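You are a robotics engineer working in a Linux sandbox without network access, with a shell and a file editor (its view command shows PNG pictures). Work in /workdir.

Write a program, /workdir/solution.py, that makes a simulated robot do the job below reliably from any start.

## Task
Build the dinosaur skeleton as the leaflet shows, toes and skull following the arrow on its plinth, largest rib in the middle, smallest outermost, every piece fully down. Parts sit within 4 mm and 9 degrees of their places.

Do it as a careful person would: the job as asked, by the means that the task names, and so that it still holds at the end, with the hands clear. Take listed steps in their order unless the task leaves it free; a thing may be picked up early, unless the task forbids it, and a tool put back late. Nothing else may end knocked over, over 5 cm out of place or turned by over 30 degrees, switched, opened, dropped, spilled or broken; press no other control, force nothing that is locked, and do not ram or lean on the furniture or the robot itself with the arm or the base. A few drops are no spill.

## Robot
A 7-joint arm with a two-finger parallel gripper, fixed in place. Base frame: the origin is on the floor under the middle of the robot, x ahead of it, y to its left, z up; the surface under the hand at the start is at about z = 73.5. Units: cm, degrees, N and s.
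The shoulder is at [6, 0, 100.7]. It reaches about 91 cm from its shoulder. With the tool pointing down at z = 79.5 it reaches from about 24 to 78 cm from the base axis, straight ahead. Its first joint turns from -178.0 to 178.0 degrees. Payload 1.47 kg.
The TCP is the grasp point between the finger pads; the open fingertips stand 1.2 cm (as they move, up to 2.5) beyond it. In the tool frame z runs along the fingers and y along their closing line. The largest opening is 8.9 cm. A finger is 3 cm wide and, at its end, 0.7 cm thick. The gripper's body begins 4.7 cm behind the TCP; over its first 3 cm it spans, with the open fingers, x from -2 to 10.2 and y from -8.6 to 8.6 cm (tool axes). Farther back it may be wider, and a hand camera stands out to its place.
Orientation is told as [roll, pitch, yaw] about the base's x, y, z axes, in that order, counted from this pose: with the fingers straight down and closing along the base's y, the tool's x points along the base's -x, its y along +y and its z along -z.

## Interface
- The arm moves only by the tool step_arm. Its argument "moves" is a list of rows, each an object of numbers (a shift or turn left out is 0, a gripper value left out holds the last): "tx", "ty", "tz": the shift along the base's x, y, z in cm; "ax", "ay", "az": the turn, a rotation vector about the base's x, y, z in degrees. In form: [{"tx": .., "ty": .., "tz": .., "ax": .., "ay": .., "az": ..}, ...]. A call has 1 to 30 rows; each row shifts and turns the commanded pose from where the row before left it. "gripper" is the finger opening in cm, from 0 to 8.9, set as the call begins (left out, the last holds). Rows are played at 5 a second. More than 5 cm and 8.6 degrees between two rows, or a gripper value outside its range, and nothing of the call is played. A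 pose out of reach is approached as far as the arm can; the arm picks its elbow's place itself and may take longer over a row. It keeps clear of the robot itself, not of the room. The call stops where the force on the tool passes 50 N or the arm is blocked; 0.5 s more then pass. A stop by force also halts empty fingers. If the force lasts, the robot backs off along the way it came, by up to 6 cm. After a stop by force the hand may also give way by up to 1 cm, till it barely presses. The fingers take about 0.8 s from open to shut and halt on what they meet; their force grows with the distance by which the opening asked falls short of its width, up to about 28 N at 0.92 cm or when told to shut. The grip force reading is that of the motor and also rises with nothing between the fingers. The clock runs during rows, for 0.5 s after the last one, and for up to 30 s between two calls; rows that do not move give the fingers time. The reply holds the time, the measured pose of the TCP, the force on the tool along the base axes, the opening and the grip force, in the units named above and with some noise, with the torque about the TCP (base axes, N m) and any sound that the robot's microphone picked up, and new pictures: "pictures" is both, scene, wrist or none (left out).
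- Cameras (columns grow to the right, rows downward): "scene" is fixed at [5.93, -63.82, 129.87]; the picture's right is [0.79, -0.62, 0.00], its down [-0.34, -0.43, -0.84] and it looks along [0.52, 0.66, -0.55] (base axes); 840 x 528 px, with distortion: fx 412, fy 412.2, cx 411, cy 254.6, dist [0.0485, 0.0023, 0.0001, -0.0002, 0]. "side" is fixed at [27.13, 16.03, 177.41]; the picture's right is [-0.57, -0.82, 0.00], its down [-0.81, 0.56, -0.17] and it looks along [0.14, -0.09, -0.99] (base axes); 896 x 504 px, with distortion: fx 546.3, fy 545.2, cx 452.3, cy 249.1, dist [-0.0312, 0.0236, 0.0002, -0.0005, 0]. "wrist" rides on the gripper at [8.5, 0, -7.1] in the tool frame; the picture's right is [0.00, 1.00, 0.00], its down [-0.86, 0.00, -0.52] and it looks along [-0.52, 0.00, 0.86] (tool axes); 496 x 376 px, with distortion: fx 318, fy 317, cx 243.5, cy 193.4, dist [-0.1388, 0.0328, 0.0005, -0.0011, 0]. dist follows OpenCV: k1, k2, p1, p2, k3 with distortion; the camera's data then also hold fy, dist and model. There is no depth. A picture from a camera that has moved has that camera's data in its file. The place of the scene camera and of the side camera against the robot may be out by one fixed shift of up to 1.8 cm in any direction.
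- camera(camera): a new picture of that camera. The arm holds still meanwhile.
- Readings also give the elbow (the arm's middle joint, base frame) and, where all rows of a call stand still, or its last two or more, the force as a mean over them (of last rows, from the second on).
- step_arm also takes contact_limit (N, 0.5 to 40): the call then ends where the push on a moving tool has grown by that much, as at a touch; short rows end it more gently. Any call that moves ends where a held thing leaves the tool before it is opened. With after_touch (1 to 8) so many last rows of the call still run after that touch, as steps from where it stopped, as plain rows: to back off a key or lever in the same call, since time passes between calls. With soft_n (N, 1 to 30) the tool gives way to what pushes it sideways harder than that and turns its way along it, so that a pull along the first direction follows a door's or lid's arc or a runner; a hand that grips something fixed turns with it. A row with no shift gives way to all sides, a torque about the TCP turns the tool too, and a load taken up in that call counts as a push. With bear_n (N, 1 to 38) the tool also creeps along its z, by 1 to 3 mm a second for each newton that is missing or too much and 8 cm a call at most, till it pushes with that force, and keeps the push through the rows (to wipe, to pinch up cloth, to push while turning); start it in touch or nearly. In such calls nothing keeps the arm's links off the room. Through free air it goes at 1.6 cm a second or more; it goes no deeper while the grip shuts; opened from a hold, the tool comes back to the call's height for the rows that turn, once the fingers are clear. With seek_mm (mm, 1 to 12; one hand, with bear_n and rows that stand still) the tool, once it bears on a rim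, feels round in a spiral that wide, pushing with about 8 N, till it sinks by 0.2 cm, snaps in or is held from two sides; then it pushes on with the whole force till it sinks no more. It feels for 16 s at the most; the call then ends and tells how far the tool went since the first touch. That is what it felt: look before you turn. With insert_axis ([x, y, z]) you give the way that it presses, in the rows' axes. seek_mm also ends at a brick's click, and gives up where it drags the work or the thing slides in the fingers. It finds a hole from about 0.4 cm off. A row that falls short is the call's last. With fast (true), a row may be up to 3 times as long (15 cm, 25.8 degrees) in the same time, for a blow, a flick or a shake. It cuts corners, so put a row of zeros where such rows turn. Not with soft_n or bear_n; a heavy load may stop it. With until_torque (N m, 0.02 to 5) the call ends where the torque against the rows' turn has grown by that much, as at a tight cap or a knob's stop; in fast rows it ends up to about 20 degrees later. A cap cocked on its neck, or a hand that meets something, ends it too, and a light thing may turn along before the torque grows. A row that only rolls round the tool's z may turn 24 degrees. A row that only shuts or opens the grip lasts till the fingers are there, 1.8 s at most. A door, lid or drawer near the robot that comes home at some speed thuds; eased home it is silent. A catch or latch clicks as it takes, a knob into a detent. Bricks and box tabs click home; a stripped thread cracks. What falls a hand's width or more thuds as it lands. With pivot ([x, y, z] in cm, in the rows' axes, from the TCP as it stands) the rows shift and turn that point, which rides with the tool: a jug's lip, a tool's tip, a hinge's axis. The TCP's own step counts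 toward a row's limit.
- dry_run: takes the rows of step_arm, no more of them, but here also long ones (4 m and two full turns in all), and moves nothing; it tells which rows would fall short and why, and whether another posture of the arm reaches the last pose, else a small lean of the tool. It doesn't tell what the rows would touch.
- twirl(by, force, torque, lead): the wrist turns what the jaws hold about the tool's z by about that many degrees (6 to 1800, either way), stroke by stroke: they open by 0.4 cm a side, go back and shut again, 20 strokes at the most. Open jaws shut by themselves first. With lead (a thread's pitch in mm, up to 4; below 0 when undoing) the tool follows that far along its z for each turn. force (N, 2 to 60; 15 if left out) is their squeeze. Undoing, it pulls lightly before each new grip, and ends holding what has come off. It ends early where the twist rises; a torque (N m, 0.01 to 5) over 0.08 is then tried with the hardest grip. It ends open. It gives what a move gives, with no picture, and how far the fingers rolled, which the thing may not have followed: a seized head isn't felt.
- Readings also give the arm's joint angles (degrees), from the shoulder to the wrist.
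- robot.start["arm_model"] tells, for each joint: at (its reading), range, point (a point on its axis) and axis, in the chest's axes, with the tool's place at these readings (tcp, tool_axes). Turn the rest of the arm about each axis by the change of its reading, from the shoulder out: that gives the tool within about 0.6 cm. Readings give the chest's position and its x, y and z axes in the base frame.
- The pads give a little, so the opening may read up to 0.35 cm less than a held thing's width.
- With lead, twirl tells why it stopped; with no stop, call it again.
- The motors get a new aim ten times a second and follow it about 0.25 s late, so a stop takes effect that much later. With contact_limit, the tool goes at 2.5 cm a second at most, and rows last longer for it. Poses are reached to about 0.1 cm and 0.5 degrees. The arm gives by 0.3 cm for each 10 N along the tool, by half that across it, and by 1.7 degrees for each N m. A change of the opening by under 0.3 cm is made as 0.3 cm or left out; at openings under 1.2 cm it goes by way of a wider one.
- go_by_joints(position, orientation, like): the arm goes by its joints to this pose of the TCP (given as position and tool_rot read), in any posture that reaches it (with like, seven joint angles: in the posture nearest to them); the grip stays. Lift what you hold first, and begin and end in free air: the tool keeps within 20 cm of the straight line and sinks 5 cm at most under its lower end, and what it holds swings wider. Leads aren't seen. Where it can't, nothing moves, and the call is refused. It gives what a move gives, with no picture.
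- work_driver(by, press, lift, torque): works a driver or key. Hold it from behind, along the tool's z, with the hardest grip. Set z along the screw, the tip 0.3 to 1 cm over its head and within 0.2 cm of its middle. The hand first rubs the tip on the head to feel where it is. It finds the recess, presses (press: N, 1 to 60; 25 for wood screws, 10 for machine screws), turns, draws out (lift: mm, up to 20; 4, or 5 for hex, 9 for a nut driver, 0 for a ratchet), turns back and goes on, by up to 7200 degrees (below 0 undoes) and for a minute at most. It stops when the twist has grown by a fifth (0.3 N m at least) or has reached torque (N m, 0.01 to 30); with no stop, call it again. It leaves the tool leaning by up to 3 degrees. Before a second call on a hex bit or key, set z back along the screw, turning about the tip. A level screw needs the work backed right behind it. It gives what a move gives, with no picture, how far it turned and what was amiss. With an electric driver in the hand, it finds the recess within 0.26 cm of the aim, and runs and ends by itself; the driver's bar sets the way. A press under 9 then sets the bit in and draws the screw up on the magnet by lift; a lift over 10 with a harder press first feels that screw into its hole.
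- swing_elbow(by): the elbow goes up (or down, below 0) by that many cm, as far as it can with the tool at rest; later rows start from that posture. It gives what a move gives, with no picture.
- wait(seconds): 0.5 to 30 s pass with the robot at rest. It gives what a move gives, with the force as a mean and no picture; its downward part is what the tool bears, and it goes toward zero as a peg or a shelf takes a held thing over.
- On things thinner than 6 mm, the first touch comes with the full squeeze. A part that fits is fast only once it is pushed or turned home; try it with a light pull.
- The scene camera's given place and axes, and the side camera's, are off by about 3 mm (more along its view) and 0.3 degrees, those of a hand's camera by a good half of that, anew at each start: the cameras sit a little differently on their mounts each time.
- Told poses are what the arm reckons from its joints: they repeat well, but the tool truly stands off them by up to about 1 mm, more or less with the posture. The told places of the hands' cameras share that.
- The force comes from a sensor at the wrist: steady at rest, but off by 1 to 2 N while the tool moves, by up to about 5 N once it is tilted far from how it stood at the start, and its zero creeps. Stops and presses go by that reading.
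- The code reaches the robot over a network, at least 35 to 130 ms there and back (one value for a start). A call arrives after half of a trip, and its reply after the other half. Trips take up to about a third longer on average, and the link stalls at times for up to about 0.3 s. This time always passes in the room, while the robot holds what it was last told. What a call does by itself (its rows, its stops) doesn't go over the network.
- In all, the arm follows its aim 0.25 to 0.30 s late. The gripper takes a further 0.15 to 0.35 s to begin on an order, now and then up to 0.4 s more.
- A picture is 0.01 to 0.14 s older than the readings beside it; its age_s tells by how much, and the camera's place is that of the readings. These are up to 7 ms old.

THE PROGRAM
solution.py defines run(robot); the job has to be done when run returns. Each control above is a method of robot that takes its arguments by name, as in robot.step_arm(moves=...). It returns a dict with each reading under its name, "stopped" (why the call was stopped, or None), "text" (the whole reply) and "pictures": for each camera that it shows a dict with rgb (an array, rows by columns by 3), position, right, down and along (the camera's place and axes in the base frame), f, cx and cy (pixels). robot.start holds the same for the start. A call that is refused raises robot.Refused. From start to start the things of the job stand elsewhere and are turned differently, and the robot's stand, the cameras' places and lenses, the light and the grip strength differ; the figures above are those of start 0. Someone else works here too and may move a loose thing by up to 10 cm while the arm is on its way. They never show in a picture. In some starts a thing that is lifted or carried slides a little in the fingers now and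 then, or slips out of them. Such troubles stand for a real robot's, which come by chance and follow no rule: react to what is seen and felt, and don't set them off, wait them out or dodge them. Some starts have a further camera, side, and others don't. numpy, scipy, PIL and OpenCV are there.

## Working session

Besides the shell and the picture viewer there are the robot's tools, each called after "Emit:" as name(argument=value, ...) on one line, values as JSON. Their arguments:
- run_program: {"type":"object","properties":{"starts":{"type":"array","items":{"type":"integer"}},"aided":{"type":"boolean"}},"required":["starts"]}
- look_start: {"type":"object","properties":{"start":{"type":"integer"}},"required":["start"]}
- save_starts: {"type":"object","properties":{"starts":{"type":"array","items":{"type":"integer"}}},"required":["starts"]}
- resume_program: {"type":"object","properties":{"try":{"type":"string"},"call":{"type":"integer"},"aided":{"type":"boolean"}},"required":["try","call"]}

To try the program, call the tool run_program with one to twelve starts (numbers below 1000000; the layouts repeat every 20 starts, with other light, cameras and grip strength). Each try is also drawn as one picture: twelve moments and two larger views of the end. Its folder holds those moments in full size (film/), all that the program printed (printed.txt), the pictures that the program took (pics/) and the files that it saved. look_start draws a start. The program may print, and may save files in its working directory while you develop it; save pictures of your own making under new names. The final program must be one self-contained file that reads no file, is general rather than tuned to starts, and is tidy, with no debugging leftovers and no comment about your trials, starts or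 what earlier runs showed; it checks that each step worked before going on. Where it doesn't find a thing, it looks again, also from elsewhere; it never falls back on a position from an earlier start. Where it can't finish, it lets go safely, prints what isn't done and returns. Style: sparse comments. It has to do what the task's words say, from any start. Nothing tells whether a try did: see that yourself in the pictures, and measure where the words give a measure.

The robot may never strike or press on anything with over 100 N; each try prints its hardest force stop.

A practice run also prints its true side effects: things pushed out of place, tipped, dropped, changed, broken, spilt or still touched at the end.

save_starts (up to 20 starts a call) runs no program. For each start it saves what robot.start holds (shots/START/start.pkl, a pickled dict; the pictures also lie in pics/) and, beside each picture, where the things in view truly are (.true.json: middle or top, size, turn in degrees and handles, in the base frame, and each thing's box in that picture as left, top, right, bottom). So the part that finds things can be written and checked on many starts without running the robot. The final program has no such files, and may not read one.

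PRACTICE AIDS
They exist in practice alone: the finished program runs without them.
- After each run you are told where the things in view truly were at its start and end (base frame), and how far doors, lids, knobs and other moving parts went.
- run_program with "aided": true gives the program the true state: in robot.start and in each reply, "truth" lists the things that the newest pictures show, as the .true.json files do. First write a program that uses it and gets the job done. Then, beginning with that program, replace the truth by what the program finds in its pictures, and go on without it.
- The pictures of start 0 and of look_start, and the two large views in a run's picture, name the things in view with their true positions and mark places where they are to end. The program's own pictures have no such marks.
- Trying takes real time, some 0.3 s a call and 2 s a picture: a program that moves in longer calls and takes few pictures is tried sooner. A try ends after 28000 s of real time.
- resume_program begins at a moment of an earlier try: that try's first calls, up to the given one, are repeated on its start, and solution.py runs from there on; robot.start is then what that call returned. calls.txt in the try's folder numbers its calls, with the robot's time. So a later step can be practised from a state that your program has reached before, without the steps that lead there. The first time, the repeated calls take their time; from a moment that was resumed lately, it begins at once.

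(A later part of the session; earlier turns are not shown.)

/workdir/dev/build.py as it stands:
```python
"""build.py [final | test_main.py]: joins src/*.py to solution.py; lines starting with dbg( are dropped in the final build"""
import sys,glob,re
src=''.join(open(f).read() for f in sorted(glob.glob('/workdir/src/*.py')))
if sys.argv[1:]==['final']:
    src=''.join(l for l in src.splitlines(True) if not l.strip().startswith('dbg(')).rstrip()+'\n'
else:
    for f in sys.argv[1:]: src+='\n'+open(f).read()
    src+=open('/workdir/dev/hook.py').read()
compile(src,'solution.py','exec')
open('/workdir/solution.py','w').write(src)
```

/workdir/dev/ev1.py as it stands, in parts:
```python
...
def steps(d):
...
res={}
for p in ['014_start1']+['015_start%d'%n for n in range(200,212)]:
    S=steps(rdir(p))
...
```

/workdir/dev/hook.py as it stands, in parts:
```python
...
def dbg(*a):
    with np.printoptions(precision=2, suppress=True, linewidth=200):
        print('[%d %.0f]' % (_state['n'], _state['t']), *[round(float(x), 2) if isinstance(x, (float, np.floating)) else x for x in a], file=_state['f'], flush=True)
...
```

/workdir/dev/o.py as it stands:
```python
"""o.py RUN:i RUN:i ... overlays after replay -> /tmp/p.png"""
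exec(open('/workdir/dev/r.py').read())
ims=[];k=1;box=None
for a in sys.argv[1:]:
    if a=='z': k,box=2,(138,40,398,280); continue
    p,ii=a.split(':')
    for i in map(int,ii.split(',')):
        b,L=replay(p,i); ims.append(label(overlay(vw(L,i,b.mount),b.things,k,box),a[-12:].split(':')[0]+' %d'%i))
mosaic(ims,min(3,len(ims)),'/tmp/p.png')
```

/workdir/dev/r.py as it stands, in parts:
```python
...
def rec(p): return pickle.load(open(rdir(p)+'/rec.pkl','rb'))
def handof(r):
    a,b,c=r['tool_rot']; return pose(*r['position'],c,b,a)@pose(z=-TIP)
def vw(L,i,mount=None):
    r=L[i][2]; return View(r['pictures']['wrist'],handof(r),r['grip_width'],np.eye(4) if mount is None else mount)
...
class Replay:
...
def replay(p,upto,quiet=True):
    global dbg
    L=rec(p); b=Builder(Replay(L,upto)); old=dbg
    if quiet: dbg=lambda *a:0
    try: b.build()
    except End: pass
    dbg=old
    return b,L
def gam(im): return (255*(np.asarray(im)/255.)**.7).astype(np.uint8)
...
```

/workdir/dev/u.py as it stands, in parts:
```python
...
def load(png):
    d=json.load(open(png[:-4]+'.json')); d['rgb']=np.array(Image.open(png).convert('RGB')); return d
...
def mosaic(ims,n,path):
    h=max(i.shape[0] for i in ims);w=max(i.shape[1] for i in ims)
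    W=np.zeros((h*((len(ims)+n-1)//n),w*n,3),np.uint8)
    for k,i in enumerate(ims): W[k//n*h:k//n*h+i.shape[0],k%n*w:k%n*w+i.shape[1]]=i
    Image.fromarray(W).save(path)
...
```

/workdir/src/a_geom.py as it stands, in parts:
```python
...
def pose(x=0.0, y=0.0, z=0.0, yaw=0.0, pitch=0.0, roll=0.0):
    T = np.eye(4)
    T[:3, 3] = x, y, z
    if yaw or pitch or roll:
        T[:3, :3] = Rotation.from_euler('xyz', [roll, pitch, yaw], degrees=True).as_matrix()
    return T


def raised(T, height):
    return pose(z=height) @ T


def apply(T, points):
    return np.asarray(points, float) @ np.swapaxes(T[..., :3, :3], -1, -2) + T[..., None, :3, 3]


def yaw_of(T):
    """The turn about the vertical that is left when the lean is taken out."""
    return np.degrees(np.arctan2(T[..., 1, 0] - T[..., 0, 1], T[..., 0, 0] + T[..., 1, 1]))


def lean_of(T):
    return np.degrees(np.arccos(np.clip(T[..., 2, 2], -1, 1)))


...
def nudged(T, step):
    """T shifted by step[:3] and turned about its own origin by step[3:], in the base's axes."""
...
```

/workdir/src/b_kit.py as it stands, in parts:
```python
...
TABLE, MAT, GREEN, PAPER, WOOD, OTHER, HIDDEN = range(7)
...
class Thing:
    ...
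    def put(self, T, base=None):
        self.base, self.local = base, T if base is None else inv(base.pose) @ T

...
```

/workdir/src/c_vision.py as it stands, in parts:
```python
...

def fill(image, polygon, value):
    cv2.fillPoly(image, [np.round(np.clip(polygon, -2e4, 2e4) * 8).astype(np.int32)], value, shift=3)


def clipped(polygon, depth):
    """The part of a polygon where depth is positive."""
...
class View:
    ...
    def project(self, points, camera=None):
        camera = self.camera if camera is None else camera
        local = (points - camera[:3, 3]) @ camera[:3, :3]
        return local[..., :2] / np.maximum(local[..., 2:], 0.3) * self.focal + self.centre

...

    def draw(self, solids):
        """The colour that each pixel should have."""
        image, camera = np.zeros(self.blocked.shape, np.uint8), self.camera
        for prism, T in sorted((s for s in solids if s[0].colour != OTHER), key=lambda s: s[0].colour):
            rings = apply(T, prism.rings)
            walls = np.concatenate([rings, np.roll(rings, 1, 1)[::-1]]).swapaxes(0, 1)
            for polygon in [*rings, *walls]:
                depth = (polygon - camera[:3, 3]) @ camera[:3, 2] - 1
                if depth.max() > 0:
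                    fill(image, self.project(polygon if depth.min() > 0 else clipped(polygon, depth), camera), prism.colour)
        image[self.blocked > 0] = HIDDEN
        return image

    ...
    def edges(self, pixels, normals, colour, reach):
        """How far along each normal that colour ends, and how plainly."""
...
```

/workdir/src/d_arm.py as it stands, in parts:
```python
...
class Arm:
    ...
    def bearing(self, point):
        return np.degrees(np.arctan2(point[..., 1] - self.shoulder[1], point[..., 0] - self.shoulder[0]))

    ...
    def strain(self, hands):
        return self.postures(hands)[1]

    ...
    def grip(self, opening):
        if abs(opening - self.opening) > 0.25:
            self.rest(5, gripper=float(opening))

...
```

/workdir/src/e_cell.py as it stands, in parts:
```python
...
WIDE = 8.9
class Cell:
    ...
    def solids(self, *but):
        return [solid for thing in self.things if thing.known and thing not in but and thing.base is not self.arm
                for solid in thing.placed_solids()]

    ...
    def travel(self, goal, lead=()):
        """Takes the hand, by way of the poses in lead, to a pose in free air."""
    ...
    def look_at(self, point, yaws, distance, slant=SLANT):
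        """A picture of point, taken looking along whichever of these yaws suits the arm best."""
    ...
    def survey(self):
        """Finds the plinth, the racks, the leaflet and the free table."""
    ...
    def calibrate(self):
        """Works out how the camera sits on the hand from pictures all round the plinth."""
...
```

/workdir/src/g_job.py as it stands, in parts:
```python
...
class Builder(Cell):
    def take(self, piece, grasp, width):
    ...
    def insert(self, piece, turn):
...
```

View /tmp/p.png

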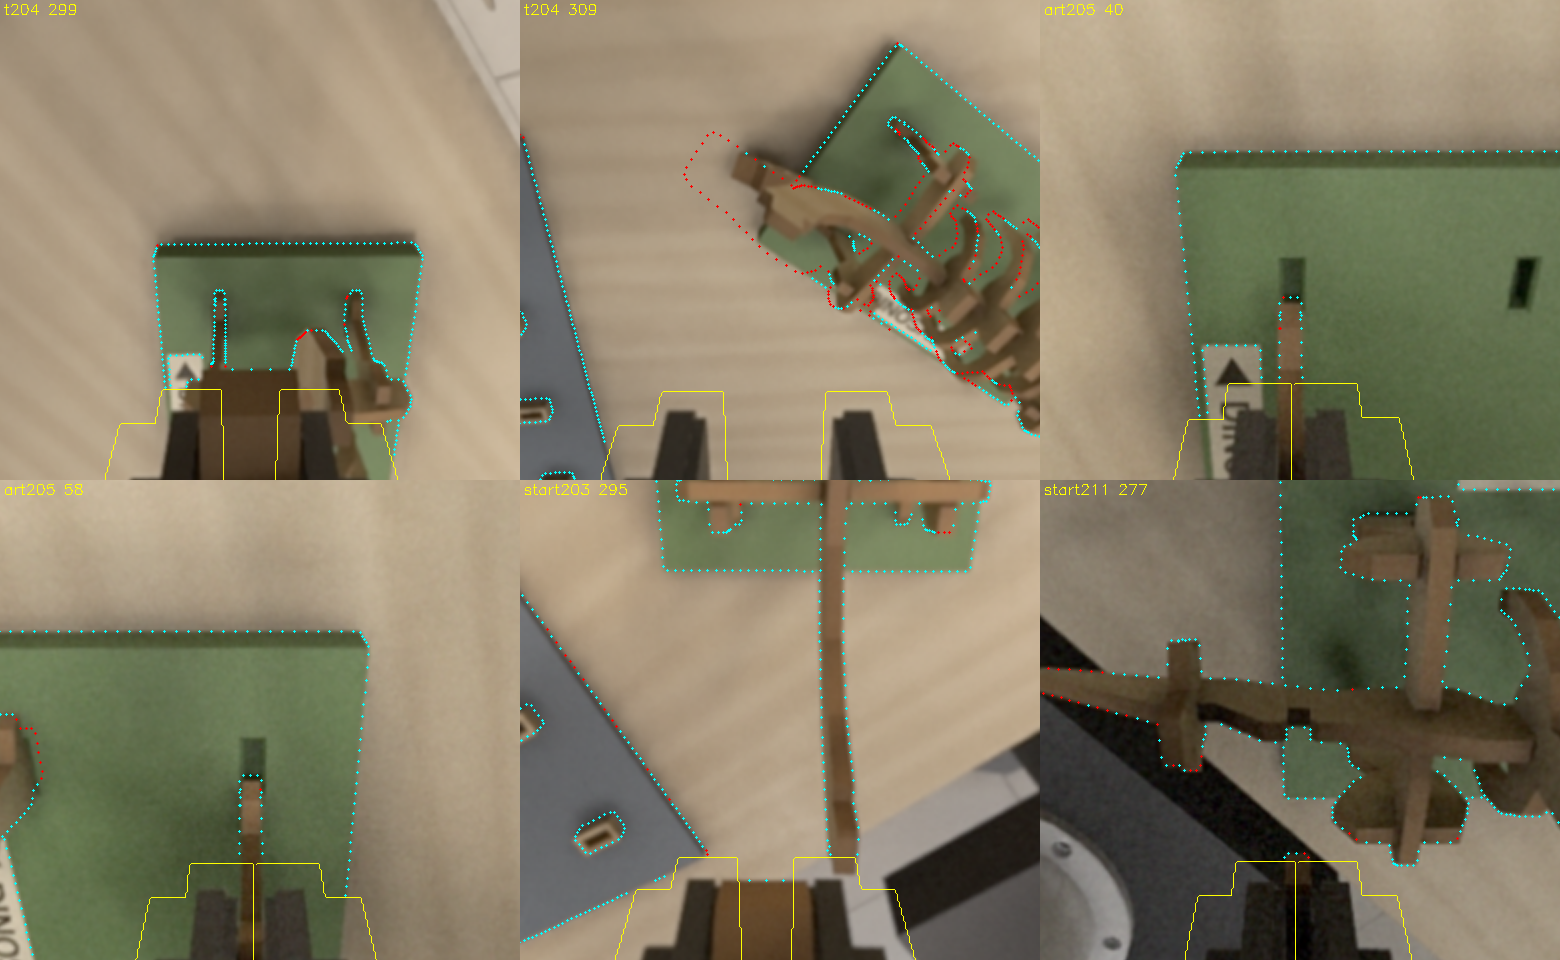

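```bash
cd /workdir && cat > dev/slides.py <<'E'
exec(open('/workdir/dev/r.py').read())
for d in sorted(sum([glob.glob('/workdir/runs/%s*'%a) for a in sys.argv[1:]],[])):
    L=pickle.load(open(d+'/rec.pkl','rb')); ref=None; out=[]; shut=False
    for i,(n,k,r) in enumerate(L):
        if isinstance(r,str): continue
        if 'gripper' in k: shut=k['gripper']==0; ref=None
        if 'left the tool' in (r.get('stopped') or ''): out.append('DROP@%d'%i); shut=False
        if shut and k.get('pictures') and r.get('truth'):
            H=handof(r); ts=[t for t in r['truth'] if 'plinth' not in t['name'] and (ref is None or t['name']==ref[0])]
            if not ts: continue
            t=min(ts,key=lambda t:norm(apply(inv(H),t['centre'])[0]*[1,3,.5])); c=apply(inv(H),t['centre'])[0]
            if ref is None: ref=(t['name'],c,t.get('tilt',0),r['time_s'])
            elif norm(c-ref[1])>0.22 or abs(t.get('tilt',0)-ref[2])>1:
                out.append('%s@%d dx %.1f dz %.1f tilt %s'%(t['name'],i,(c-ref[1])[0],(c-ref[1])[2],t.get('tilt'))); ref=(t['name'],c,t.get('tilt',0),ref[3])
    print(d[-12:],'; '.join(out))
E
python3 dev/slides.py 014 015; python3 - <<'E'
import pickle
L=pickle.load(open('/workdir/runs/015_start205/rec.pkl','rb'))
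for i in range(50,60): print(i,L[i][2]['time_s'],L[i][2]['grip_width'],L[i][2]['grasp_force'],L[i][2]['position'],[t for t in L[i][2].get('truth') or [] if t['name']=='thin leg'][-1:] if i in(55,58,54) else '')
E
```

```text
s/014_start1 skull@297 dx -0.0 dz -0.0 tilt 0
015_start200 DROP@169
015_start201 skull@291 dx -0.0 dz -0.0 tilt 0
015_start202 skull@294 dx 0.0 dz -0.1 tilt 1
015_start203 medium rib@206 dx 0.1 dz -0.4 tilt 0; skull@295 dx 0.0 dz -0.1 tilt 1
015_start204 skull@299 dx -0.0 dz -0.0 tilt 1
015_start205 thin leg@58 dx 1.6 dz -3.2 tilt 1; backbone@150 dx -0.0 dz -0.3 tilt 0; large rib@167 dx 0.1 dz -1.9 tilt 1; DROP@257
015_start206 
015_start207 
015_start208 skull@288 dx 0.1 dz -0.1 tilt 1
015_start209 
015_start210 
015_start211 skull@294 dx -0.0 dz -0.0 tilt 1
50 93.8 2.01 0.0 [17.24, 46.74, 87.33] 
51 94.7 2.01 0.1 [17.23, 46.71, 87.34] 
52 95.6 2.01 0.0 [17.22, 46.73, 86.49] 
53 98.4 2.01 0.1 [17.18, 46.73, 81.31] 
54 100.7 0.48 26.8 [17.15, 46.71, 81.31] [{'name': 'thin leg', 'centre': [17.0, 46.9, 78.8], 'size': [3.0, 0.5, 9.0], 'yaw': -53.0, 'tilt': 0, 'foot_top_z': [74.3, 83.3]}]
55 101.5 0.48 27.0 [17.15, 46.71, 81.31] [{'name': 'thin leg', 'centre': [17.0, 46.9, 78.8], 'size': [3.0, 0.5, 9.0], 'yaw': -53.0, 'tilt': 0, 'foot_top_z': [74.3, 83.3]}]
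56 108.2 0.48 27.1 [35.92, 18.61, 85.74] 
57 109.1 0.48 26.9 [35.92, 18.64, 85.75] 
58 109.9 0.48 26.6 [35.91, 18.64, 85.75] [{'name': 'thin leg', 'centre': [35.3, 19.8, 80.0], 'size': [3.0, 0.5, 9.0], 'yaw': 117.0, 'tilt': 1, 'foot_top_z': [75.5, 84.5]}]
59 111.2 0.51 26.8 [36.15, 18.65, 84.33] 
```

```bash
cd /workdir && grep "in hand" runs/015_start204/log.txt runs/015_start208/log.txt runs/015_start211/log.txt | awk '$5>0.5'; python3 dev/o.py z 014_start1:242,225 015_start204:$(grep "in hand" runs/015_start204/log.txt | awk '$5>0.5{print substr($1,2)}')
```

```text
runs/015_start204/log.txt:[244 448]   in hand 0.65 1.0 [-0.    0.07 -0.62]
runs/015_start208/log.txt:[235 415]   in hand 0.6 1.0 [ 0.    0.05 -0.69]
runs/015_start211/log.txt:[241 447]   in hand 0.8 1.0 [ 0.   -0.04 -0.82]
```

View /tmp/p.png

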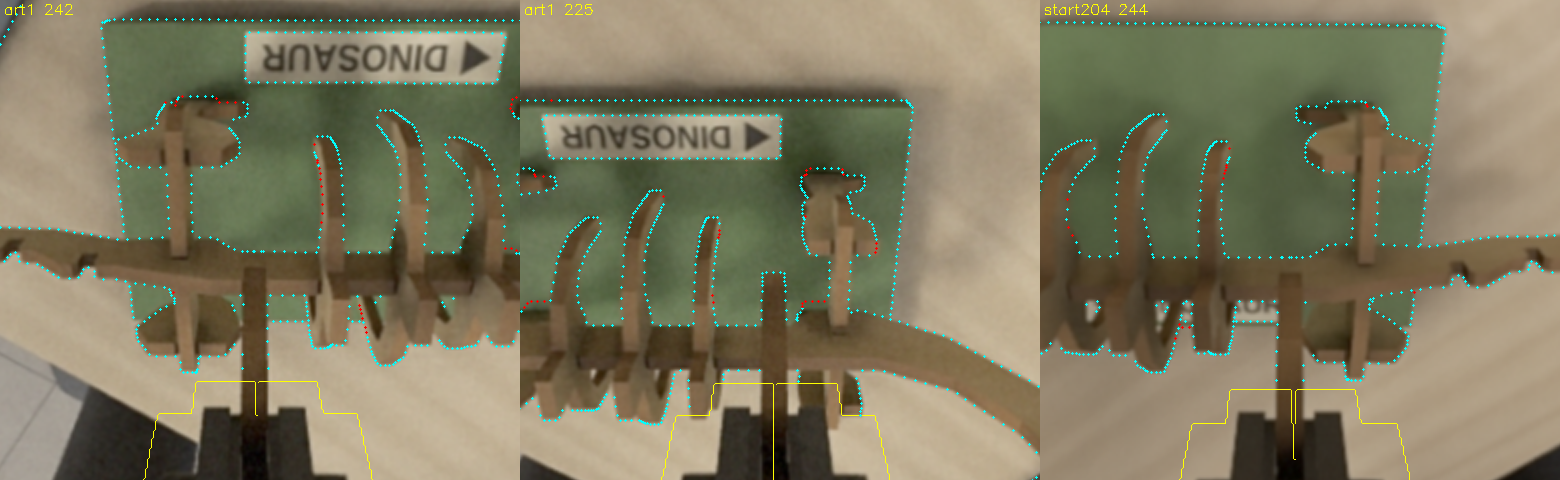

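```bash
cd /workdir && cat > dev/t_flat.py <<'E'


def run(robot):
    b = Builder(robot)
    b.survey()
    b.calibrate()
    rng = np.random.default_rng(int(robot.start['pictures']['wrist']['f'] * 1000))
    centre = np.mean([rack.pose[:3, 3] for rack in b.racks], 0)
    out = pose(*b.arm.shoulder[:2], b.table, b.arm.bearing(centre))
    spots = [apply(out, [60, y, 0])[0] for y in (-9, 0, 9)]
    for n, spot in zip((rng.choice([0, 2]), rng.choice([12, 14]), rng.choice([4, 8, 10])), spots):
        piece = b.pieces[n]
        grasps = [piece.hold @ pose(z=0.25, yaw=flip) for flip in (0, 180)]
        grasp = grasps[b.arm.strain([piece.pose @ g for g in grasps]).argmin()]
        try:
            b.take(piece, grasp, 2 * piece.shape.half)
            b.travel(pose(*spot, yaw_of(b.arm.hand) + rng.uniform(-40, 40)) @ pose(z=10, roll=35), [raised(b.arm.hand, 2)])
        except Dropped:
            pass
        piece.put(None)
        b.arm.grip(WIDE)
    for turn in (-135, -45, 45, 135):
        b.look_at(spots[1], [b.arm.bearing(spots[1]) + 180 + turn], 28, 25)
    dbg('done')
E
python3 dev/build.py dev/t_flat.py
```

```text
(no output)
```

Emit:
run_program(starts=[212,213,214,215,216,217], aided=true)

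```text
start 212: the program ran to its end; ended at 173 s after 95 calls; force stops 0; side effects: none; picture: runs/016_start212/film.png
truly, at the start (base frame, cm): dinosaur plinth middle [30.0, 34.9, 74.5], turned -127.0 degrees; thin leg middle [5.8, 46.8, 78.8], turned -42.0 degrees; thin leg middle [10.4, 52.1, 78.8], turned -42.0 degrees; thick leg middle [15.2, 57.2, 78.8], turned -42.0 degrees; thick leg middle [19.9, 62.4, 78.8], turned -42.0 degrees; cross bar middle [53.7, 28.1, 75.6], turned -42.0 degrees; cross bar middle [58.9, 23.4, 75.6], turned -42.0 degrees; backbone middle [6.5, 60.1, 81.2], turned -132.0 degrees; small rib middle [40.5, 13.4, 77.6], turned -42.0 degrees; medium rib middle [50.9, 4.0, 78.1], turned -42.0 degrees; large rib middle [52.4, 16.1, 78.7], turned -42.0 degrees; medium rib middle [47.2, 20.8, 78.1], turned -42.0 degrees; small rib middle [45.7, 8.7, 77.6], turned -42.0 degrees; tail bone middle [55.9, 9.6, 76.1], turned -42.0 degrees; tail bone middle [60.3, 14.4, 76.1], turned -42.0 degrees; skull middle [64.5, 20.0, 77.0], turned -42.0 degrees
truly, at the end (base frame, cm): dinosaur plinth middle [30.0, 34.9, 74.5], turned -127.0 degrees; thin leg middle [5.8, 46.8, 78.8], turned -42.0 degrees; thin leg middle [10.5, 52.0, 78.8], turned -42.0 degrees; thick leg middle [44.4, 42.4, 74.8], turned -47.0 degrees; thick leg middle [19.9, 62.3, 78.8], turned -42.0 degrees; cross bar middle [53.8, 28.1, 75.6], turned -42.0 degrees; cross bar middle [59.0, 23.4, 75.6], turned -42.0 degrees; backbone middle [6.5, 60.0, 81.2], turned -132.0 degrees; small rib middle [40.5, 13.4, 77.7], turned -42.0 degrees; medium rib middle [50.9, 4.0, 78.1], turned -42.0 degrees; large rib middle [52.4, 16.1, 78.7], turned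 -42.0 degrees; medium rib middle [35.8, 51.1, 73.7], turned -46.0 degrees; small rib middle [45.7, 8.7, 77.7], turned -42.0 degrees; tail bone middle [51.5, 43.1, 73.7], turned 23.0 degrees; tail bone middle [60.3, 14.4, 76.1], turned -42.0 degrees; skull middle [64.5, 20.0, 77.0], turned -42.0 degrees

start 213: the program ran to its end; ended at 144 s after 77 calls; force stops 0; side effects: none; picture: runs/016_start213/film.png
truly, at the start (base frame, cm): dinosaur plinth middle [35.4, 37.8, 74.5], turned -113.0 degrees; thin leg middle [7.0, 46.7, 78.8], turned -37.0 degrees; thin leg middle [11.3, 52.3, 78.8], turned -37.0 degrees; thick leg middle [15.6, 57.8, 78.8], turned -37.0 degrees; thick leg middle [19.9, 63.3, 78.8], turned -37.0 degrees; cross bar middle [56.1, 28.5, 75.6], turned -46.0 degrees; cross bar middle [60.9, 23.4, 75.6], turned -46.0 degrees; backbone middle [6.7, 59.9, 81.2], turned -127.0 degrees; small rib middle [41.7, 14.8, 77.6], turned -46.0 degrees; medium rib middle [51.3, 4.7, 78.1], turned -46.0 degrees; large rib middle [53.8, 16.6, 78.7], turned -46.0 degrees; medium rib middle [49.0, 21.7, 78.1], turned -46.0 degrees; small rib middle [46.5, 9.7, 77.6], turned -46.0 degrees; tail bone middle [56.8, 9.8, 76.1], turned -46.0 degrees; tail bone middle [61.5, 14.3, 76.1], turned -46.0 degrees; skull middle [66.1, 19.6, 77.0], turned -46.0 degrees
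truly, at the end (base frame, cm): dinosaur plinth middle [35.4, 37.8, 74.5], turned -113.0 degrees; thin leg middle [7.1, 46.8, 78.8], turned -37.0 degrees; thin leg middle [11.3, 52.3, 78.8], turned -37.0 degrees; thick leg middle [45.1, 43.8, 75.7], turned -89.0 degrees; thick leg middle [19.9, 63.4, 78.8], turned -37.0 degrees; cross bar middle [56.0, 28.5, 75.6], turned -46.0 degrees; cross bar middle [60.8, 23.4, 75.6], turned -46.0 degrees; backbone middle [6.7, 60.0, 81.2], turned -127.0 degrees; small rib middle [41.7, 14.8, 77.7], turned -46.0 degrees; medium rib middle [51.3, 4.7, 78.1], turned -46.0 degrees; large rib middle [53.7, 16.7, 78.7], turned -46.0 degrees; medium rib middle [29.0, 55.6, 73.7], turned -109.0 degrees; small rib middle [46.5, 9.8, 77.7], turned -46.0 degrees; tail bone middle [47.0, 47.5, 73.7], turned -133.0 degrees; tail bone middle [61.4, 14.3, 76.1], turned -46.0 degrees; skull middle [66.1, 19.6, 77.0], turned -46.0 degrees

start 214: the program ran to its end; ended at 143 s after 77 calls; force stops 0; side effects: none; picture: runs/016_start214/film.png
truly, at the start (base frame, cm): dinosaur plinth middle [41.3, -9.2, 74.5], turned -7.0 degrees; thin leg middle [27.1, 21.4, 78.8], turned -90.0 degrees; thin leg middle [34.1, 21.4, 78.8], turned -90.0 degrees; thick leg middle [41.1, 21.3, 78.8], turned -90.0 degrees; thick leg middle [48.1, 21.3, 78.8], turned -90.0 degrees; cross bar middle [48.1, -29.6, 75.6], turned -92.0 degrees; cross bar middle [47.9, -36.6, 75.6], turned -92.0 degrees; backbone middle [37.4, 29.7, 81.2], turned -180.0 degrees; small rib middle [28.3, -29.0, 77.6], turned -92.0 degrees; medium rib middle [27.9, -43.0, 78.1], turned -92.0 degrees; large rib middle [38.1, -36.3, 78.7], turned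 -92.0 degrees; medium rib middle [38.3, -29.3, 78.1], turned -92.0 degrees; small rib middle [28.1, -36.0, 77.6], turned -92.0 degrees; tail bone middle [35.4, -43.2, 76.1], turned -92.0 degrees; tail bone middle [41.9, -43.4, 76.1], turned -92.0 degrees; skull middle [48.9, -43.0, 77.0], turned -92.0 degrees
truly, at the end (base frame, cm): dinosaur plinth middle [41.3, -9.2, 74.5], turned -7.0 degrees; thin leg middle [27.1, 21.4, 78.8], turned -90.0 degrees; thin leg middle [34.1, 21.4, 78.8], turned -90.0 degrees; thick leg middle [64.7, -25.2, 73.7], turned 180.0 degrees; thick leg middle [48.1, 21.3, 78.8], turned -90.0 degrees; cross bar middle [48.1, -29.5, 75.6], turned -92.0 degrees; cross bar middle [47.9, -36.5, 75.6], turned -92.0 degrees; backbone middle [37.4, 29.7, 81.2], turned -180.0 degrees; small rib middle [28.4, -28.9, 77.7], turned -92.0 degrees; medium rib middle [27.9, -42.9, 78.1], turned -92.0 degrees; large rib middle [38.1, -36.2, 78.7], turned -92.0 degrees; medium rib middle [55.0, -5.2, 73.7], turned 105.0 degrees; small rib middle [28.1, -35.9, 77.7], turned -92.0 degrees; tail bone middle [60.5, -10.9, 73.7], turned 9.0 degrees; tail bone middle [41.9, -43.3, 76.1], turned -92.0 degrees; skull middle [48.9, -42.9, 77.0], turned -92.0 degrees

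start 215: the program ran to its end; ended at 144 s after 75 calls; force stops 0; side effects: none; picture: runs/016_start215/film.png
truly, at the start (base frame, cm): dinosaur plinth middle [27.0, 37.9, 74.5], turned 51.0 degrees; thin leg middle [4.7, 49.2, 78.8], turned -49.0 degrees; thin leg middle [10.0, 53.8, 78.8], turned -49.0 degrees; thick leg middle [15.4, 58.3, 78.8], turned -49.0 degrees; thick leg middle [20.7, 62.9, 78.8], turned -49.0 degrees; cross bar middle [56.5, 28.3, 75.6], turned -51.0 degrees; cross bar middle [60.9, 22.8, 75.6], turned -51.0 degrees; backbone middle [7.0, 62.2, 81.2], turned -139.0 degrees; small rib middle [41.0, 16.0, 77.6], turned -51.0 degrees; medium rib middle [49.8, 5.0, 78.1], turned -51.0 degrees; large rib middle [53.2, 16.7, 78.7], turned -51.0 degrees; medium rib middle [48.8, 22.2, 78.1], turned -51.0 degrees; small rib middle [45.4, 10.5, 77.6], turned -51.0 degrees; tail bone middle [55.6, 9.7, 76.1], turned -51.0 degrees; tail bone middle [60.7, 13.8, 76.1], turned -51.0 degrees; skull middle [65.8, 18.6, 77.0], turned -51.0 degrees
truly, at the end (base frame, cm): dinosaur plinth middle [27.0, 37.9, 74.5], turned 51.0 degrees; thin leg middle [4.6, 49.2, 78.8], turned -49.0 degrees; thin leg middle [9.9, 53.7, 78.8], turned -49.0 degrees; thick leg middle [45.6, 44.0, 73.7], turned -45.0 degrees; thick leg middle [20.6, 62.8, 78.8], turned -49.0 degrees; cross bar middle [56.5, 28.3, 75.6], turned -51.0 degrees; cross bar middle [60.9, 22.8, 75.6], turned -51.0 degrees; backbone middle [7.0, 62.2, 81.2], turned -139.0 degrees; small rib middle [41.1, 15.9, 77.7], turned -51.0 degrees; medium rib middle [49.8, 5.0, 78.1], turned -51.0 degrees; large rib middle [53.2, 16.7, 78.7], turned -51.0 degrees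; medium rib middle [30.1, 57.9, 73.7], turned -56.0 degrees; small rib middle [45.4, 10.5, 77.7], turned -51.0 degrees; tail bone middle [39.0, 54.8, 73.7], turned -98.0 degrees; tail bone middle [60.7, 13.7, 76.1], turned -51.0 degrees; skull middle [65.8, 18.6, 77.0], turned -51.0 degrees

start 216: the program ran to its end; ended at 146 s after 77 calls; force stops 0; side effects: none; picture: runs/016_start216/film.png
truly, at the start (base frame, cm): dinosaur plinth middle [45.5, 4.9, 74.5], turned -93.0 degrees; thin leg middle [29.5, 27.8, 78.8], turned -92.0 degrees; thin leg middle [36.5, 27.6, 78.8], turned -92.0 degrees; thick leg middle [43.5, 27.2, 78.8], turned -92.0 degrees; thick leg middle [50.5, 26.9, 78.8], turned -92.0 degrees; cross bar middle [49.1, -22.8, 75.6], turned -86.0 degrees; cross bar middle [49.6, -29.7, 75.6], turned -86.0 degrees; backbone middle [40.1, 35.7, 81.2], turned 178.0 degrees; small rib middle [29.3, -24.2, 77.6], turned -86.0 degrees; medium rib middle [30.4, -38.2, 78.1], turned -86.0 degrees; large rib middle [39.8, -30.5, 78.7], turned -86.0 degrees; medium rib middle [39.3, -23.5, 78.1], turned -86.0 degrees; small rib middle [29.8, -31.2, 77.6], turned -86.0 degrees; tail bone middle [37.8, -37.6, 76.1], turned -86.0 degrees; tail bone middle [44.3, -37.1, 76.1], turned -86.0 degrees; skull middle [51.3, -36.0, 77.0], turned -86.0 degrees
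truly, at the end (base frame, cm): dinosaur plinth middle [45.5, 4.9, 74.5], turned -93.0 degrees; thin leg middle [29.5, 27.8, 78.8], turned -92.0 degrees; thin leg middle [36.5, 27.6, 78.8], turned -92.0 degrees; thick leg middle [64.5, -7.5, 73.7], turned -18.0 degrees; thick leg middle [50.5, 26.9, 78.8], turned -92.0 degrees; cross bar middle [49.1, -22.7, 75.6], turned -86.0 degrees; cross bar middle [49.6, -29.6, 75.6], turned -86.0 degrees; backbone middle [40.1, 35.7, 81.2], turned 178.0 degrees; small rib middle [29.3, -24.1, 77.7], turned -86.0 degrees; medium rib middle [30.3, -38.0, 78.1], turned -86.0 degrees; large rib middle [39.8, -30.3, 78.7], turned -86.0 degrees; medium rib middle [56.5, 9.0, 73.7], turned 176.0 degrees; small rib middle [29.8, -31.0, 77.7], turned -86.0 degrees; tail bone middle [60.3, 1.2, 73.7], turned 111.0 degrees; tail bone middle [44.3, -37.0, 76.1], turned -86.0 degrees; skull middle [51.2, -35.9, 77.0], turned -86.0 degrees

start 217: the program ran to its end; ended at 150 s after 80 calls; force stops 0; side effects: none; picture: runs/016_start217/film.png
truly, at the start (base frame, cm): dinosaur plinth middle [42.0, 27.2, 74.5], turned 111.0 degrees; thin leg middle [14.1, 37.9, 78.8], turned -52.0 degrees; thin leg middle [19.6, 42.2, 78.8], turned -52.0 degrees; thick leg middle [25.2, 46.4, 78.8], turned -52.0 degrees; thick leg middle [30.7, 50.8, 78.8], turned -52.0 degrees; cross bar middle [66.4, 18.5, 75.6], turned -48.0 degrees; cross bar middle [71.2, 13.3, 75.6], turned -48.0 degrees; backbone middle [17.0, 50.8, 81.2], turned -142.0 degrees; small rib middle [51.8, 5.1, 77.6], turned -48.0 degrees; medium rib middle [61.2, -5.2, 78.1], turned -48.0 degrees; large rib middle [63.9, 6.7, 78.7], turned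 -48.0 degrees; medium rib middle [59.2, 11.9, 78.1], turned -48.0 degrees; small rib middle [56.5, -0.1, 77.6], turned -48.0 degrees; tail bone middle [66.8, -0.2, 76.1], turned -48.0 degrees; tail bone middle [71.6, 4.2, 76.1], turned -48.0 degrees; skull middle [76.3, 9.4, 77.0], turned -48.0 degrees
truly, at the end (base frame, cm): dinosaur plinth middle [42.0, 27.2, 74.5], turned 111.0 degrees; thin leg middle [14.1, 37.9, 78.8], turned -52.0 degrees; thin leg middle [19.6, 42.2, 78.8], turned -52.0 degrees; thick leg middle [55.7, 31.3, 73.7], turned -109.0 degrees; thick leg middle [30.7, 50.7, 78.8], turned -52.0 degrees; cross bar middle [66.4, 18.5, 75.6], turned -48.0 degrees; cross bar middle [71.1, 13.3, 75.6], turned -48.0 degrees; backbone middle [17.0, 50.8, 81.2], turned -142.0 degrees; small rib middle [51.8, 5.1, 77.7], turned -48.0 degrees; medium rib middle [61.2, -5.2, 78.1], turned -48.0 degrees; large rib middle [63.9, 6.7, 78.7], turned -48.0 degrees; medium rib middle [46.3, 44.7, 73.7], turned -52.0 degrees; small rib middle [56.5, 0.0, 77.7], turned -48.0 degrees; tail bone middle [56.0, 34.6, 73.7], turned -118.0 degrees; tail bone middle [71.6, 4.2, 76.1], turned -48.0 degrees; skull middle [76.3, 9.4, 77.0], turned -48.0 degrees
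```

```bash
cd /workdir && cat > /tmp/t.py <<'E'
exec(open('/workdir/dev/r.py').read())
ims=[]; keep={}
for n in range(212,218):
    b,L=replay('016_start%d'%n,999)
    ids=[i for i in range(len(L)) if L[i][1].get('pictures')][-4:]
    keep[n]=(ids,b.mount,b.table,b.table_hue,[(t.pose if t.known else None) for t in b.things])
    v=vw(L,ids[1],b.mount); w=cv2.GaussianBlur(v.warmth,(0,0),.8)-b.table_hue[0]; g=cv2.GaussianBlur(v.greenness,(0,0),.8)-b.table_hue[1]
    f=lambda a:cv2.applyColorMap(np.uint8(np.clip(a,0,1)*255),cv2.COLORMAP_TURBO)[...,::-1]
    ims.append(np.vstack([x[40:290,10:530] for x in(gam(v.rgb),f((w+.1)/.4))]))
mosaic(ims,3,'/tmp/p.png')
for n in (200,205):
    b,L=replay('015_start%d'%n,999)
    ids=[i for i in range(len(L)) if L[i][1].get('pictures')][-8:]
    keep[n]=(ids,b.mount,b.table,b.table_hue,[(t.pose if t.known and t.base is not b.arm else None) for t in b.things])
pickle.dump(keep,open('/workdir/dev/flat.pkl','wb'))
E
python3 /tmp/t.py
```

```text
Traceback (most recent call last):
  File "/tmp/t.py", line 4, in <module>
    b,L=replay('016_start%d'%n,999)
        ~~~~~~^^^^^^^^^^^^^^^^^^^^^
  File "<string>", line 26, in replay
  File "<string>", line 905, in build
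  File "<string>", line 799, in take
  File "<string>", line 695, in travel
Trouble: the arm fell short: out of reach
```

View /tmp/p.png

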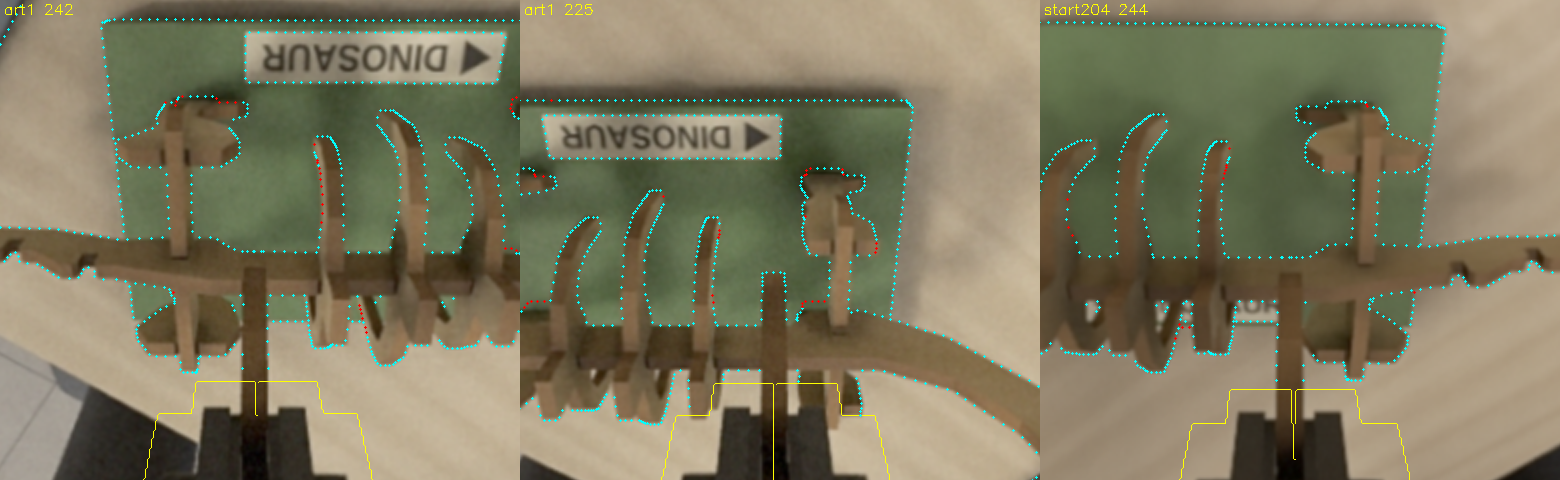

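```bash
cd /workdir && python3 - <<'E'
s=open('/tmp/t.py').read()
s=s.replace("b,L=replay('016_start%d'%n,999)","b,L=replay('016_start%d'%n,29)\n    for k in (2,12,8): b.pieces[k].put(None)")
s=s.replace("b,L=replay('015_start%d'%n,999)","b,L=replay('015_start%d'%n,{200:168,205:256}[n])")
open('/tmp/t.py','w').write(s)
E
python3 /tmp/t.py
```

```text
(no output)
```

View /tmp/p.png

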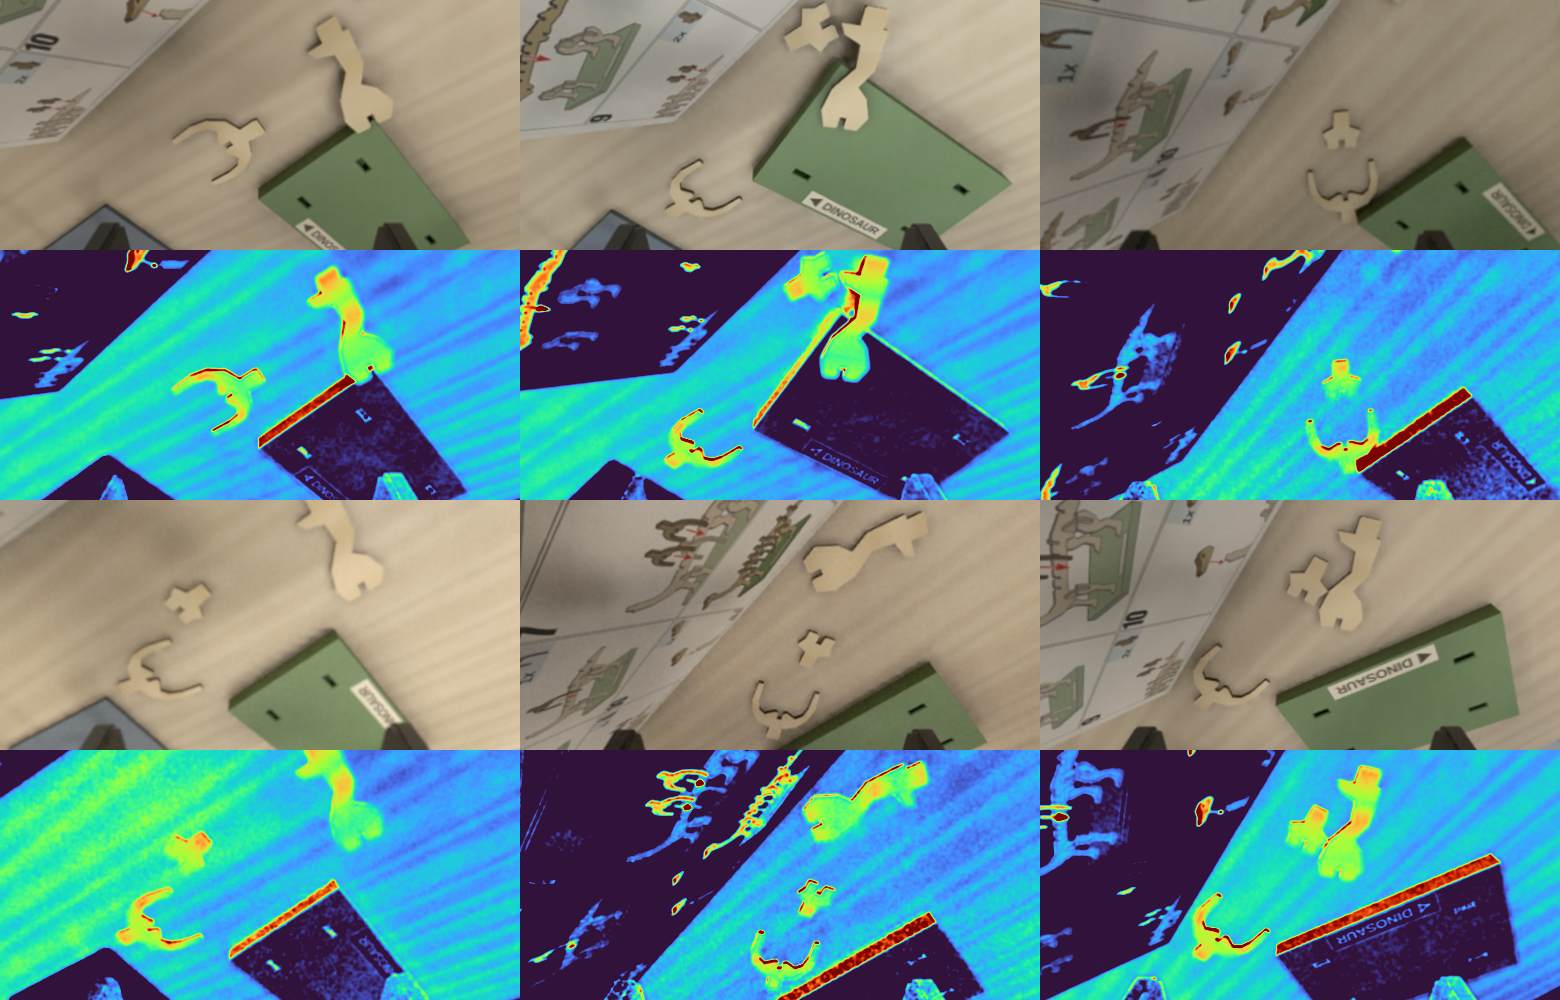

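```bash
cd /workdir && cat > src/c_wsearch.py <<'E'
class Clues:
    """The edges in a view that none of the known solids accounts for."""
    BINS, UNSEEN = 12, 0.35

    def __init__(self, view, solids, table):
        self.view = view
        colours, drawing = view.colours(table), view.draw(solids)
        wooden = np.isin(colours, (TABLE, WOOD, HIDDEN))
        self.outside = cv2.distanceTransform(np.uint8(~wooden), cv2.DIST_L2, 3)
        known = cv2.dilate(view.blocked, np.ones((3, 3)))
        for prism, T in solids:
            for polygon in view.faces(prism, T):
                cv2.polylines(known, [fixed_point(polygon)], True, 1, 3, shift=3)
        self.floor = np.float32(self.UNSEEN) * ((known > 0) | (drawing >= WOOD))

        image = cv2.GaussianBlur(np.log(view.rgb + 30), (0, 0), 0.6)
        dx, dy = (np.int16(1000 * cv2.Sobel(image, -1, a, 1 - a)) for a in (1, 0))
        steep = np.hypot(dx, dy)
        noise = max(3.5 * float(np.median(steep.max(2))), 90)
        edge = (cv2.Canny(dx, dy, noise, 1.6 * noise, L2gradient=True) > 0) & (known == 0) & (self.outside < 3)
        turn = np.angle(((dy - 1j * dx) ** 2).sum(2))
        self.away = np.array([cv2.distanceTransform(np.uint8(~edge | (np.cos(turn - middle) < 0.75)), cv2.DIST_L2, 5)
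                              for middle in np.arange(self.BINS) * 2 * np.pi / self.BINS])

    def cells(self, pixels):
        column, row = np.moveaxis(np.clip(pixels + 0.5, 0, np.array(self.floor.shape[::-1]) - 1).astype(int), -1, 0)
        return row, column

    def near(self, points):
        """How well each point lies on such an edge."""
        cells = self.cells(self.view.project(points))
        return np.maximum(1 / (1 + (self.away.min(0)[cells] / 3) ** 2), self.floor[cells])

    def support(self, prism, poses, blur, count):
        """How well, at each pose, the outline of the face towards the camera lies on such edges."""
        pick = np.linspace(0, len(prism.rim) - 1, min(count, len(prism.rim))).astype(int)
        seen = np.float32(inv(self.view.camera) @ poses)
        facing = np.sign((seen[:, :3, 1] * seen[:, :3, 3]).sum(1, keepdims=True))
        seen[:, :3, 3] -= prism.half * facing * seen[:, :3, 1]
        points = apply(seen, prism.rim[pick])
        along = np.cross(prism.rim_normals[pick], [0, 1, 0]) @ np.swapaxes(seen[:, :3, :3], 1, 2)
        flat = points[..., :2] / np.maximum(points[..., 2:], 0.3)
        along = along[..., :2] - flat * along[..., 2:]
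        bins = np.round(np.arctan2(along[..., 1], along[..., 0]) * self.BINS / np.pi).astype(int) % self.BINS
        cells = self.cells(flat * self.view.focal + self.view.centre)
        merit = np.maximum(1 / (1 + (self.away[(bins, *cells)] / blur) ** 2), self.floor[cells])
        return (merit - 0.3 * (self.outside[cells] > 2 + blur)).mean(1)


def evolve(clues, prism, poses, steps, rng, freedom=1.0):
    """Lets each pose climb towards the clues in ever smaller random steps. Returns the best and its score."""
    size = np.sqrt(((prism.rim - prism.middle) ** 2).sum(1).mean())
    poses, back = np.reshape(poses, (-1, 4, 4)) @ pose(*prism.middle), pose(*-prism.middle)
    for step in steps:
        keep = int(np.clip(4000 * step ** 2, 8, 500))
        brood = np.clip(10 * keep // len(poses), 1, 200) + 30 * (step < 0.1)
        jumps = rng.normal(size=(brood, len(poses), 6)) * np.repeat([step, 57 * step / size], 3) * freedom
        jumps *= rng.random(jumps.shape) < 0.6
        jumps[0] = 0
        tried = (poses @ nudged(np.eye(4), jumps.reshape(-1, 6)).reshape(brood, -1, 4, 4)).reshape(-1, 4, 4)
        scores = np.mean([clue.support(prism, tried @ back, 1.2 + 10 * step, 40 if step > 0.1 else 250)
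                          for clue in clues], 0).reshape(brood, -1)
        order = np.argsort(-scores.max(0))[:keep]
        poses = tried.reshape(brood, -1, 4, 4)[scores.argmax(0)[order], order]
    return poses[0] @ back, scores.max()


def search(clues, prism, centre, rng):
    """The likeliest pose, any way up, of a prism within a hand's length of centre, and its score."""
    span = np.arange(-16, 16, 0.4)
    points = np.stack(np.meshgrid(span, span, np.arange(0.5, 16, 0.4)), -1).reshape(-1, 3) + centre
    near = np.mean([clue.near(points) for clue in clues], 0)
    seeds = points[np.argsort(-near)[:4 * len(prism.rim)]]
    count = 30000
    poses = np.tile(np.eye(4), (count, 1, 1))
    lean = np.degrees(np.arcsin(rng.uniform(-1, 1, count)))
    lean[::4] = 90 * np.sign(lean[::4])
    angles = np.c_[rng.uniform(0, 360, count), lean, rng.uniform(0, 360, count)]
    poses[:, :3, :3] = Rotation.from_euler('yxz', angles, degrees=True).as_matrix()
    poses[:, :3, 3] = rng.choice(seeds, count) - apply(poses, rng.choice(prism.rim, count)[:, None])[:, 0]
    return evolve(clues, prism, poses, np.geomspace(0.45, 0.02, 45), rng)


E
python3 - <<'E'
p='/workdir/src/c_vision.py'; s=open(p).read()
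s=s.replace('''def fill(image, polygon, value):
    cv2.fillPoly(image, [np.round(np.clip(polygon, -2e4, 2e4) * 8).astype(np.int32)], value, shift=3)
''','''def fixed_point(polygon):
    return np.round(np.clip(polygon, -2e4, 2e4) * 8).astype(np.int32)


def fill(image, polygon, value):
    cv2.fillPoly(image, [fixed_point(polygon)], value, shift=3)
''')
a=s.index("    def draw(self, solids):"); b=s.index("        image[self.blocked > 0] = HIDDEN")
s=s[:a]+'''    def faces(self, prism, T):
        camera, rings = self.camera, apply(T, prism.rings)
        walls = np.concatenate([rings, np.roll(rings, 1, 1)[::-1]]).swapaxes(0, 1)
        for polygon in [*rings, *walls]:
            depth = (polygon - camera[:3, 3]) @ camera[:3, 2] - 1
            if depth.max() > 0:
                yield self.project(polygon if depth.min() > 0 else clipped(polygon, depth), camera)

    def draw(self, solids):
        """The colour that each pixel should have."""
        image = np.zeros(self.blocked.shape, np.uint8)
        for prism, T in sorted((s for s in solids if s[0].colour != OTHER), key=lambda s: s[0].colour):
            for polygon in self.faces(prism, T):
                fill(image, polygon, prism.colour)
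'''+s[b:]
open(p,'w').write(s)
E
cat > dev/f1.py <<'E'
exec(open('/workdir/dev/r.py').read())
K=pickle.load(open('/workdir/dev/flat.pkl','rb')); rng=np.random.default_rng(0)
def outline(im,v,shape,T,k=1,c=(0,255,255)):
    for r in apply(T,shape.rings): cv2.polylines(im,[fixed_point((v.project(r)+.5)*k-.5)],True,c,1,cv2.LINE_AA,3)
ims=[]
for n in map(int,sys.argv[1:]):
    ids,mount,table,hue,poses=K[n]; L=rec('_start%d'%n)
    b=Builder(Replay(L,0)); b.mount[:]=mount; b.table=table; b.table_hue=hue
    for t,T in zip(b.things,poses): t.put(T)
    V=[vw(L,i,b.mount) for i in ids[:4]]
    t0=time.time(); C=[Clues(v,b.solids(),hue) for v in V]; t1=time.time()-t0
    im=[gam(v.rgb) for v in V[1:2]]
    im[0][C[1].away.min(0)==0]=(255,0,0)
    for p in b.pieces:
        if p.known: continue
        tr=[t for i in ids for t in L[i][2]['truth'] if t['name']==p.name and min([norm(q.middle-t['centre']) for q in b.pieces if q.known]+[9])>2.5]
        if not tr: print('no truth'); continue
        tr=tr[0]
        t0=time.time(); T,sc=search(C,p.shape,np.r_[np.array(tr['centre'][:2])+3,table],rng)
        o=p.shape.outline; c=apply(T,np.insert((o.min(0)+o.max(0))/2,1,0))[0]
        print(n,p.name,'score %.2f'%sc,'err',(c-tr['centre']).round(2),'tilt',round(float(lean_of(T)),1),tr['tilt'],'n',round(float(np.degrees(np.arccos(abs(T[2,1])))),1),'t %.1f %.1f'%(t1,time.time()-t0))
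        outline(im[0],V[1],p.shape,T)
    ims.append(im[0][20:300])
mosaic(ims,3,'/tmp/p.png')
E
python3 dev/f1.py 212 213 214 215 216 217 200 205
```

```text
212 thick leg score 0.79 err [ 0.02 -0.   -0.03] tilt 76.6 77 n 13.7 t 0.6 1.9
212 medium rib score 0.92 err [0.02 0.01 0.01] tilt 90.3 90 n 0.9 t 0.6 2.0
212 tail bone score 0.81 err [0.07 0.01 0.02] tilt 89.2 90 n 1.2 t 0.6 1.6
213 thick leg score 0.79 err [-0.01  0.06  0.14] tilt 90.0 90 n 1.5 t 0.6 1.9
213 medium rib score 0.77 err [-0.09 -0.05  0.08] tilt 90.1 90 n 0.3 t 0.6 1.9
213 tail bone score 0.90 err [-0.05  0.18  0.11] tilt 89.4 90 n 0.7 t 0.6 1.5
214 thick leg score 0.58 err [ 0.   -0.01 -0.03] tilt 90.5 90 n 1.7 t 0.6 1.9
214 medium rib score 0.79 err [ 0.   -0.01 -0.02] tilt 89.6 90 n 0.6 t 0.6 2.1
214 tail bone score 0.88 err [-0.07  0.06 -0.  ] tilt 90.2 90 n 0.3 t 0.6 1.6
215 thick leg score 0.63 err [-0.06 -0.   -0.13] tilt 89.7 90 n 8.5 t 0.5 1.9
215 medium rib score 0.68 err [-0.03 -0.08  0.  ] tilt 90.7 90 n 0.7 t 0.5 1.9
215 tail bone score 0.89 err [-0.04 -0.04  0.04] tilt 89.9 90 n 0.1 t 0.5 1.7
216 thick leg score 0.83 err [-0.01  0.14  0.02] tilt 89.5 90 n 0.5 t 0.5 2.0
216 medium rib score 0.54 err [ 11.57 -10.68   0.52] tilt 54.1 90 n 68.5 t 0.5 1.9
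216 tail bone score 0.84 err [ 0.01  0.07 -0.03] tilt 89.7 90 n 2.3 t 0.5 1.7
217 thick leg score 0.86 err [-0.02  0.11  0.04] tilt 89.7 90 n 0.5 t 0.5 1.8
217 medium rib score 0.88 err [-0.01  0.11  0.04] tilt 89.6 90 n 0.4 t 0.5 2.3
217 tail bone score 0.91 err [0.05 0.05 0.04] tilt 89.6 90 n 0.5 t 0.5 1.6
200 large rib score 0.51 err [-0.02 -0.08  0.18] tilt 1.0 0 n 89.6 t 0.6 1.8
205 tail bone score 0.65 err [ 0.05 -0.08 -0.1 ] tilt 121.1 119 n 89.9 t 0.7 1.7
```

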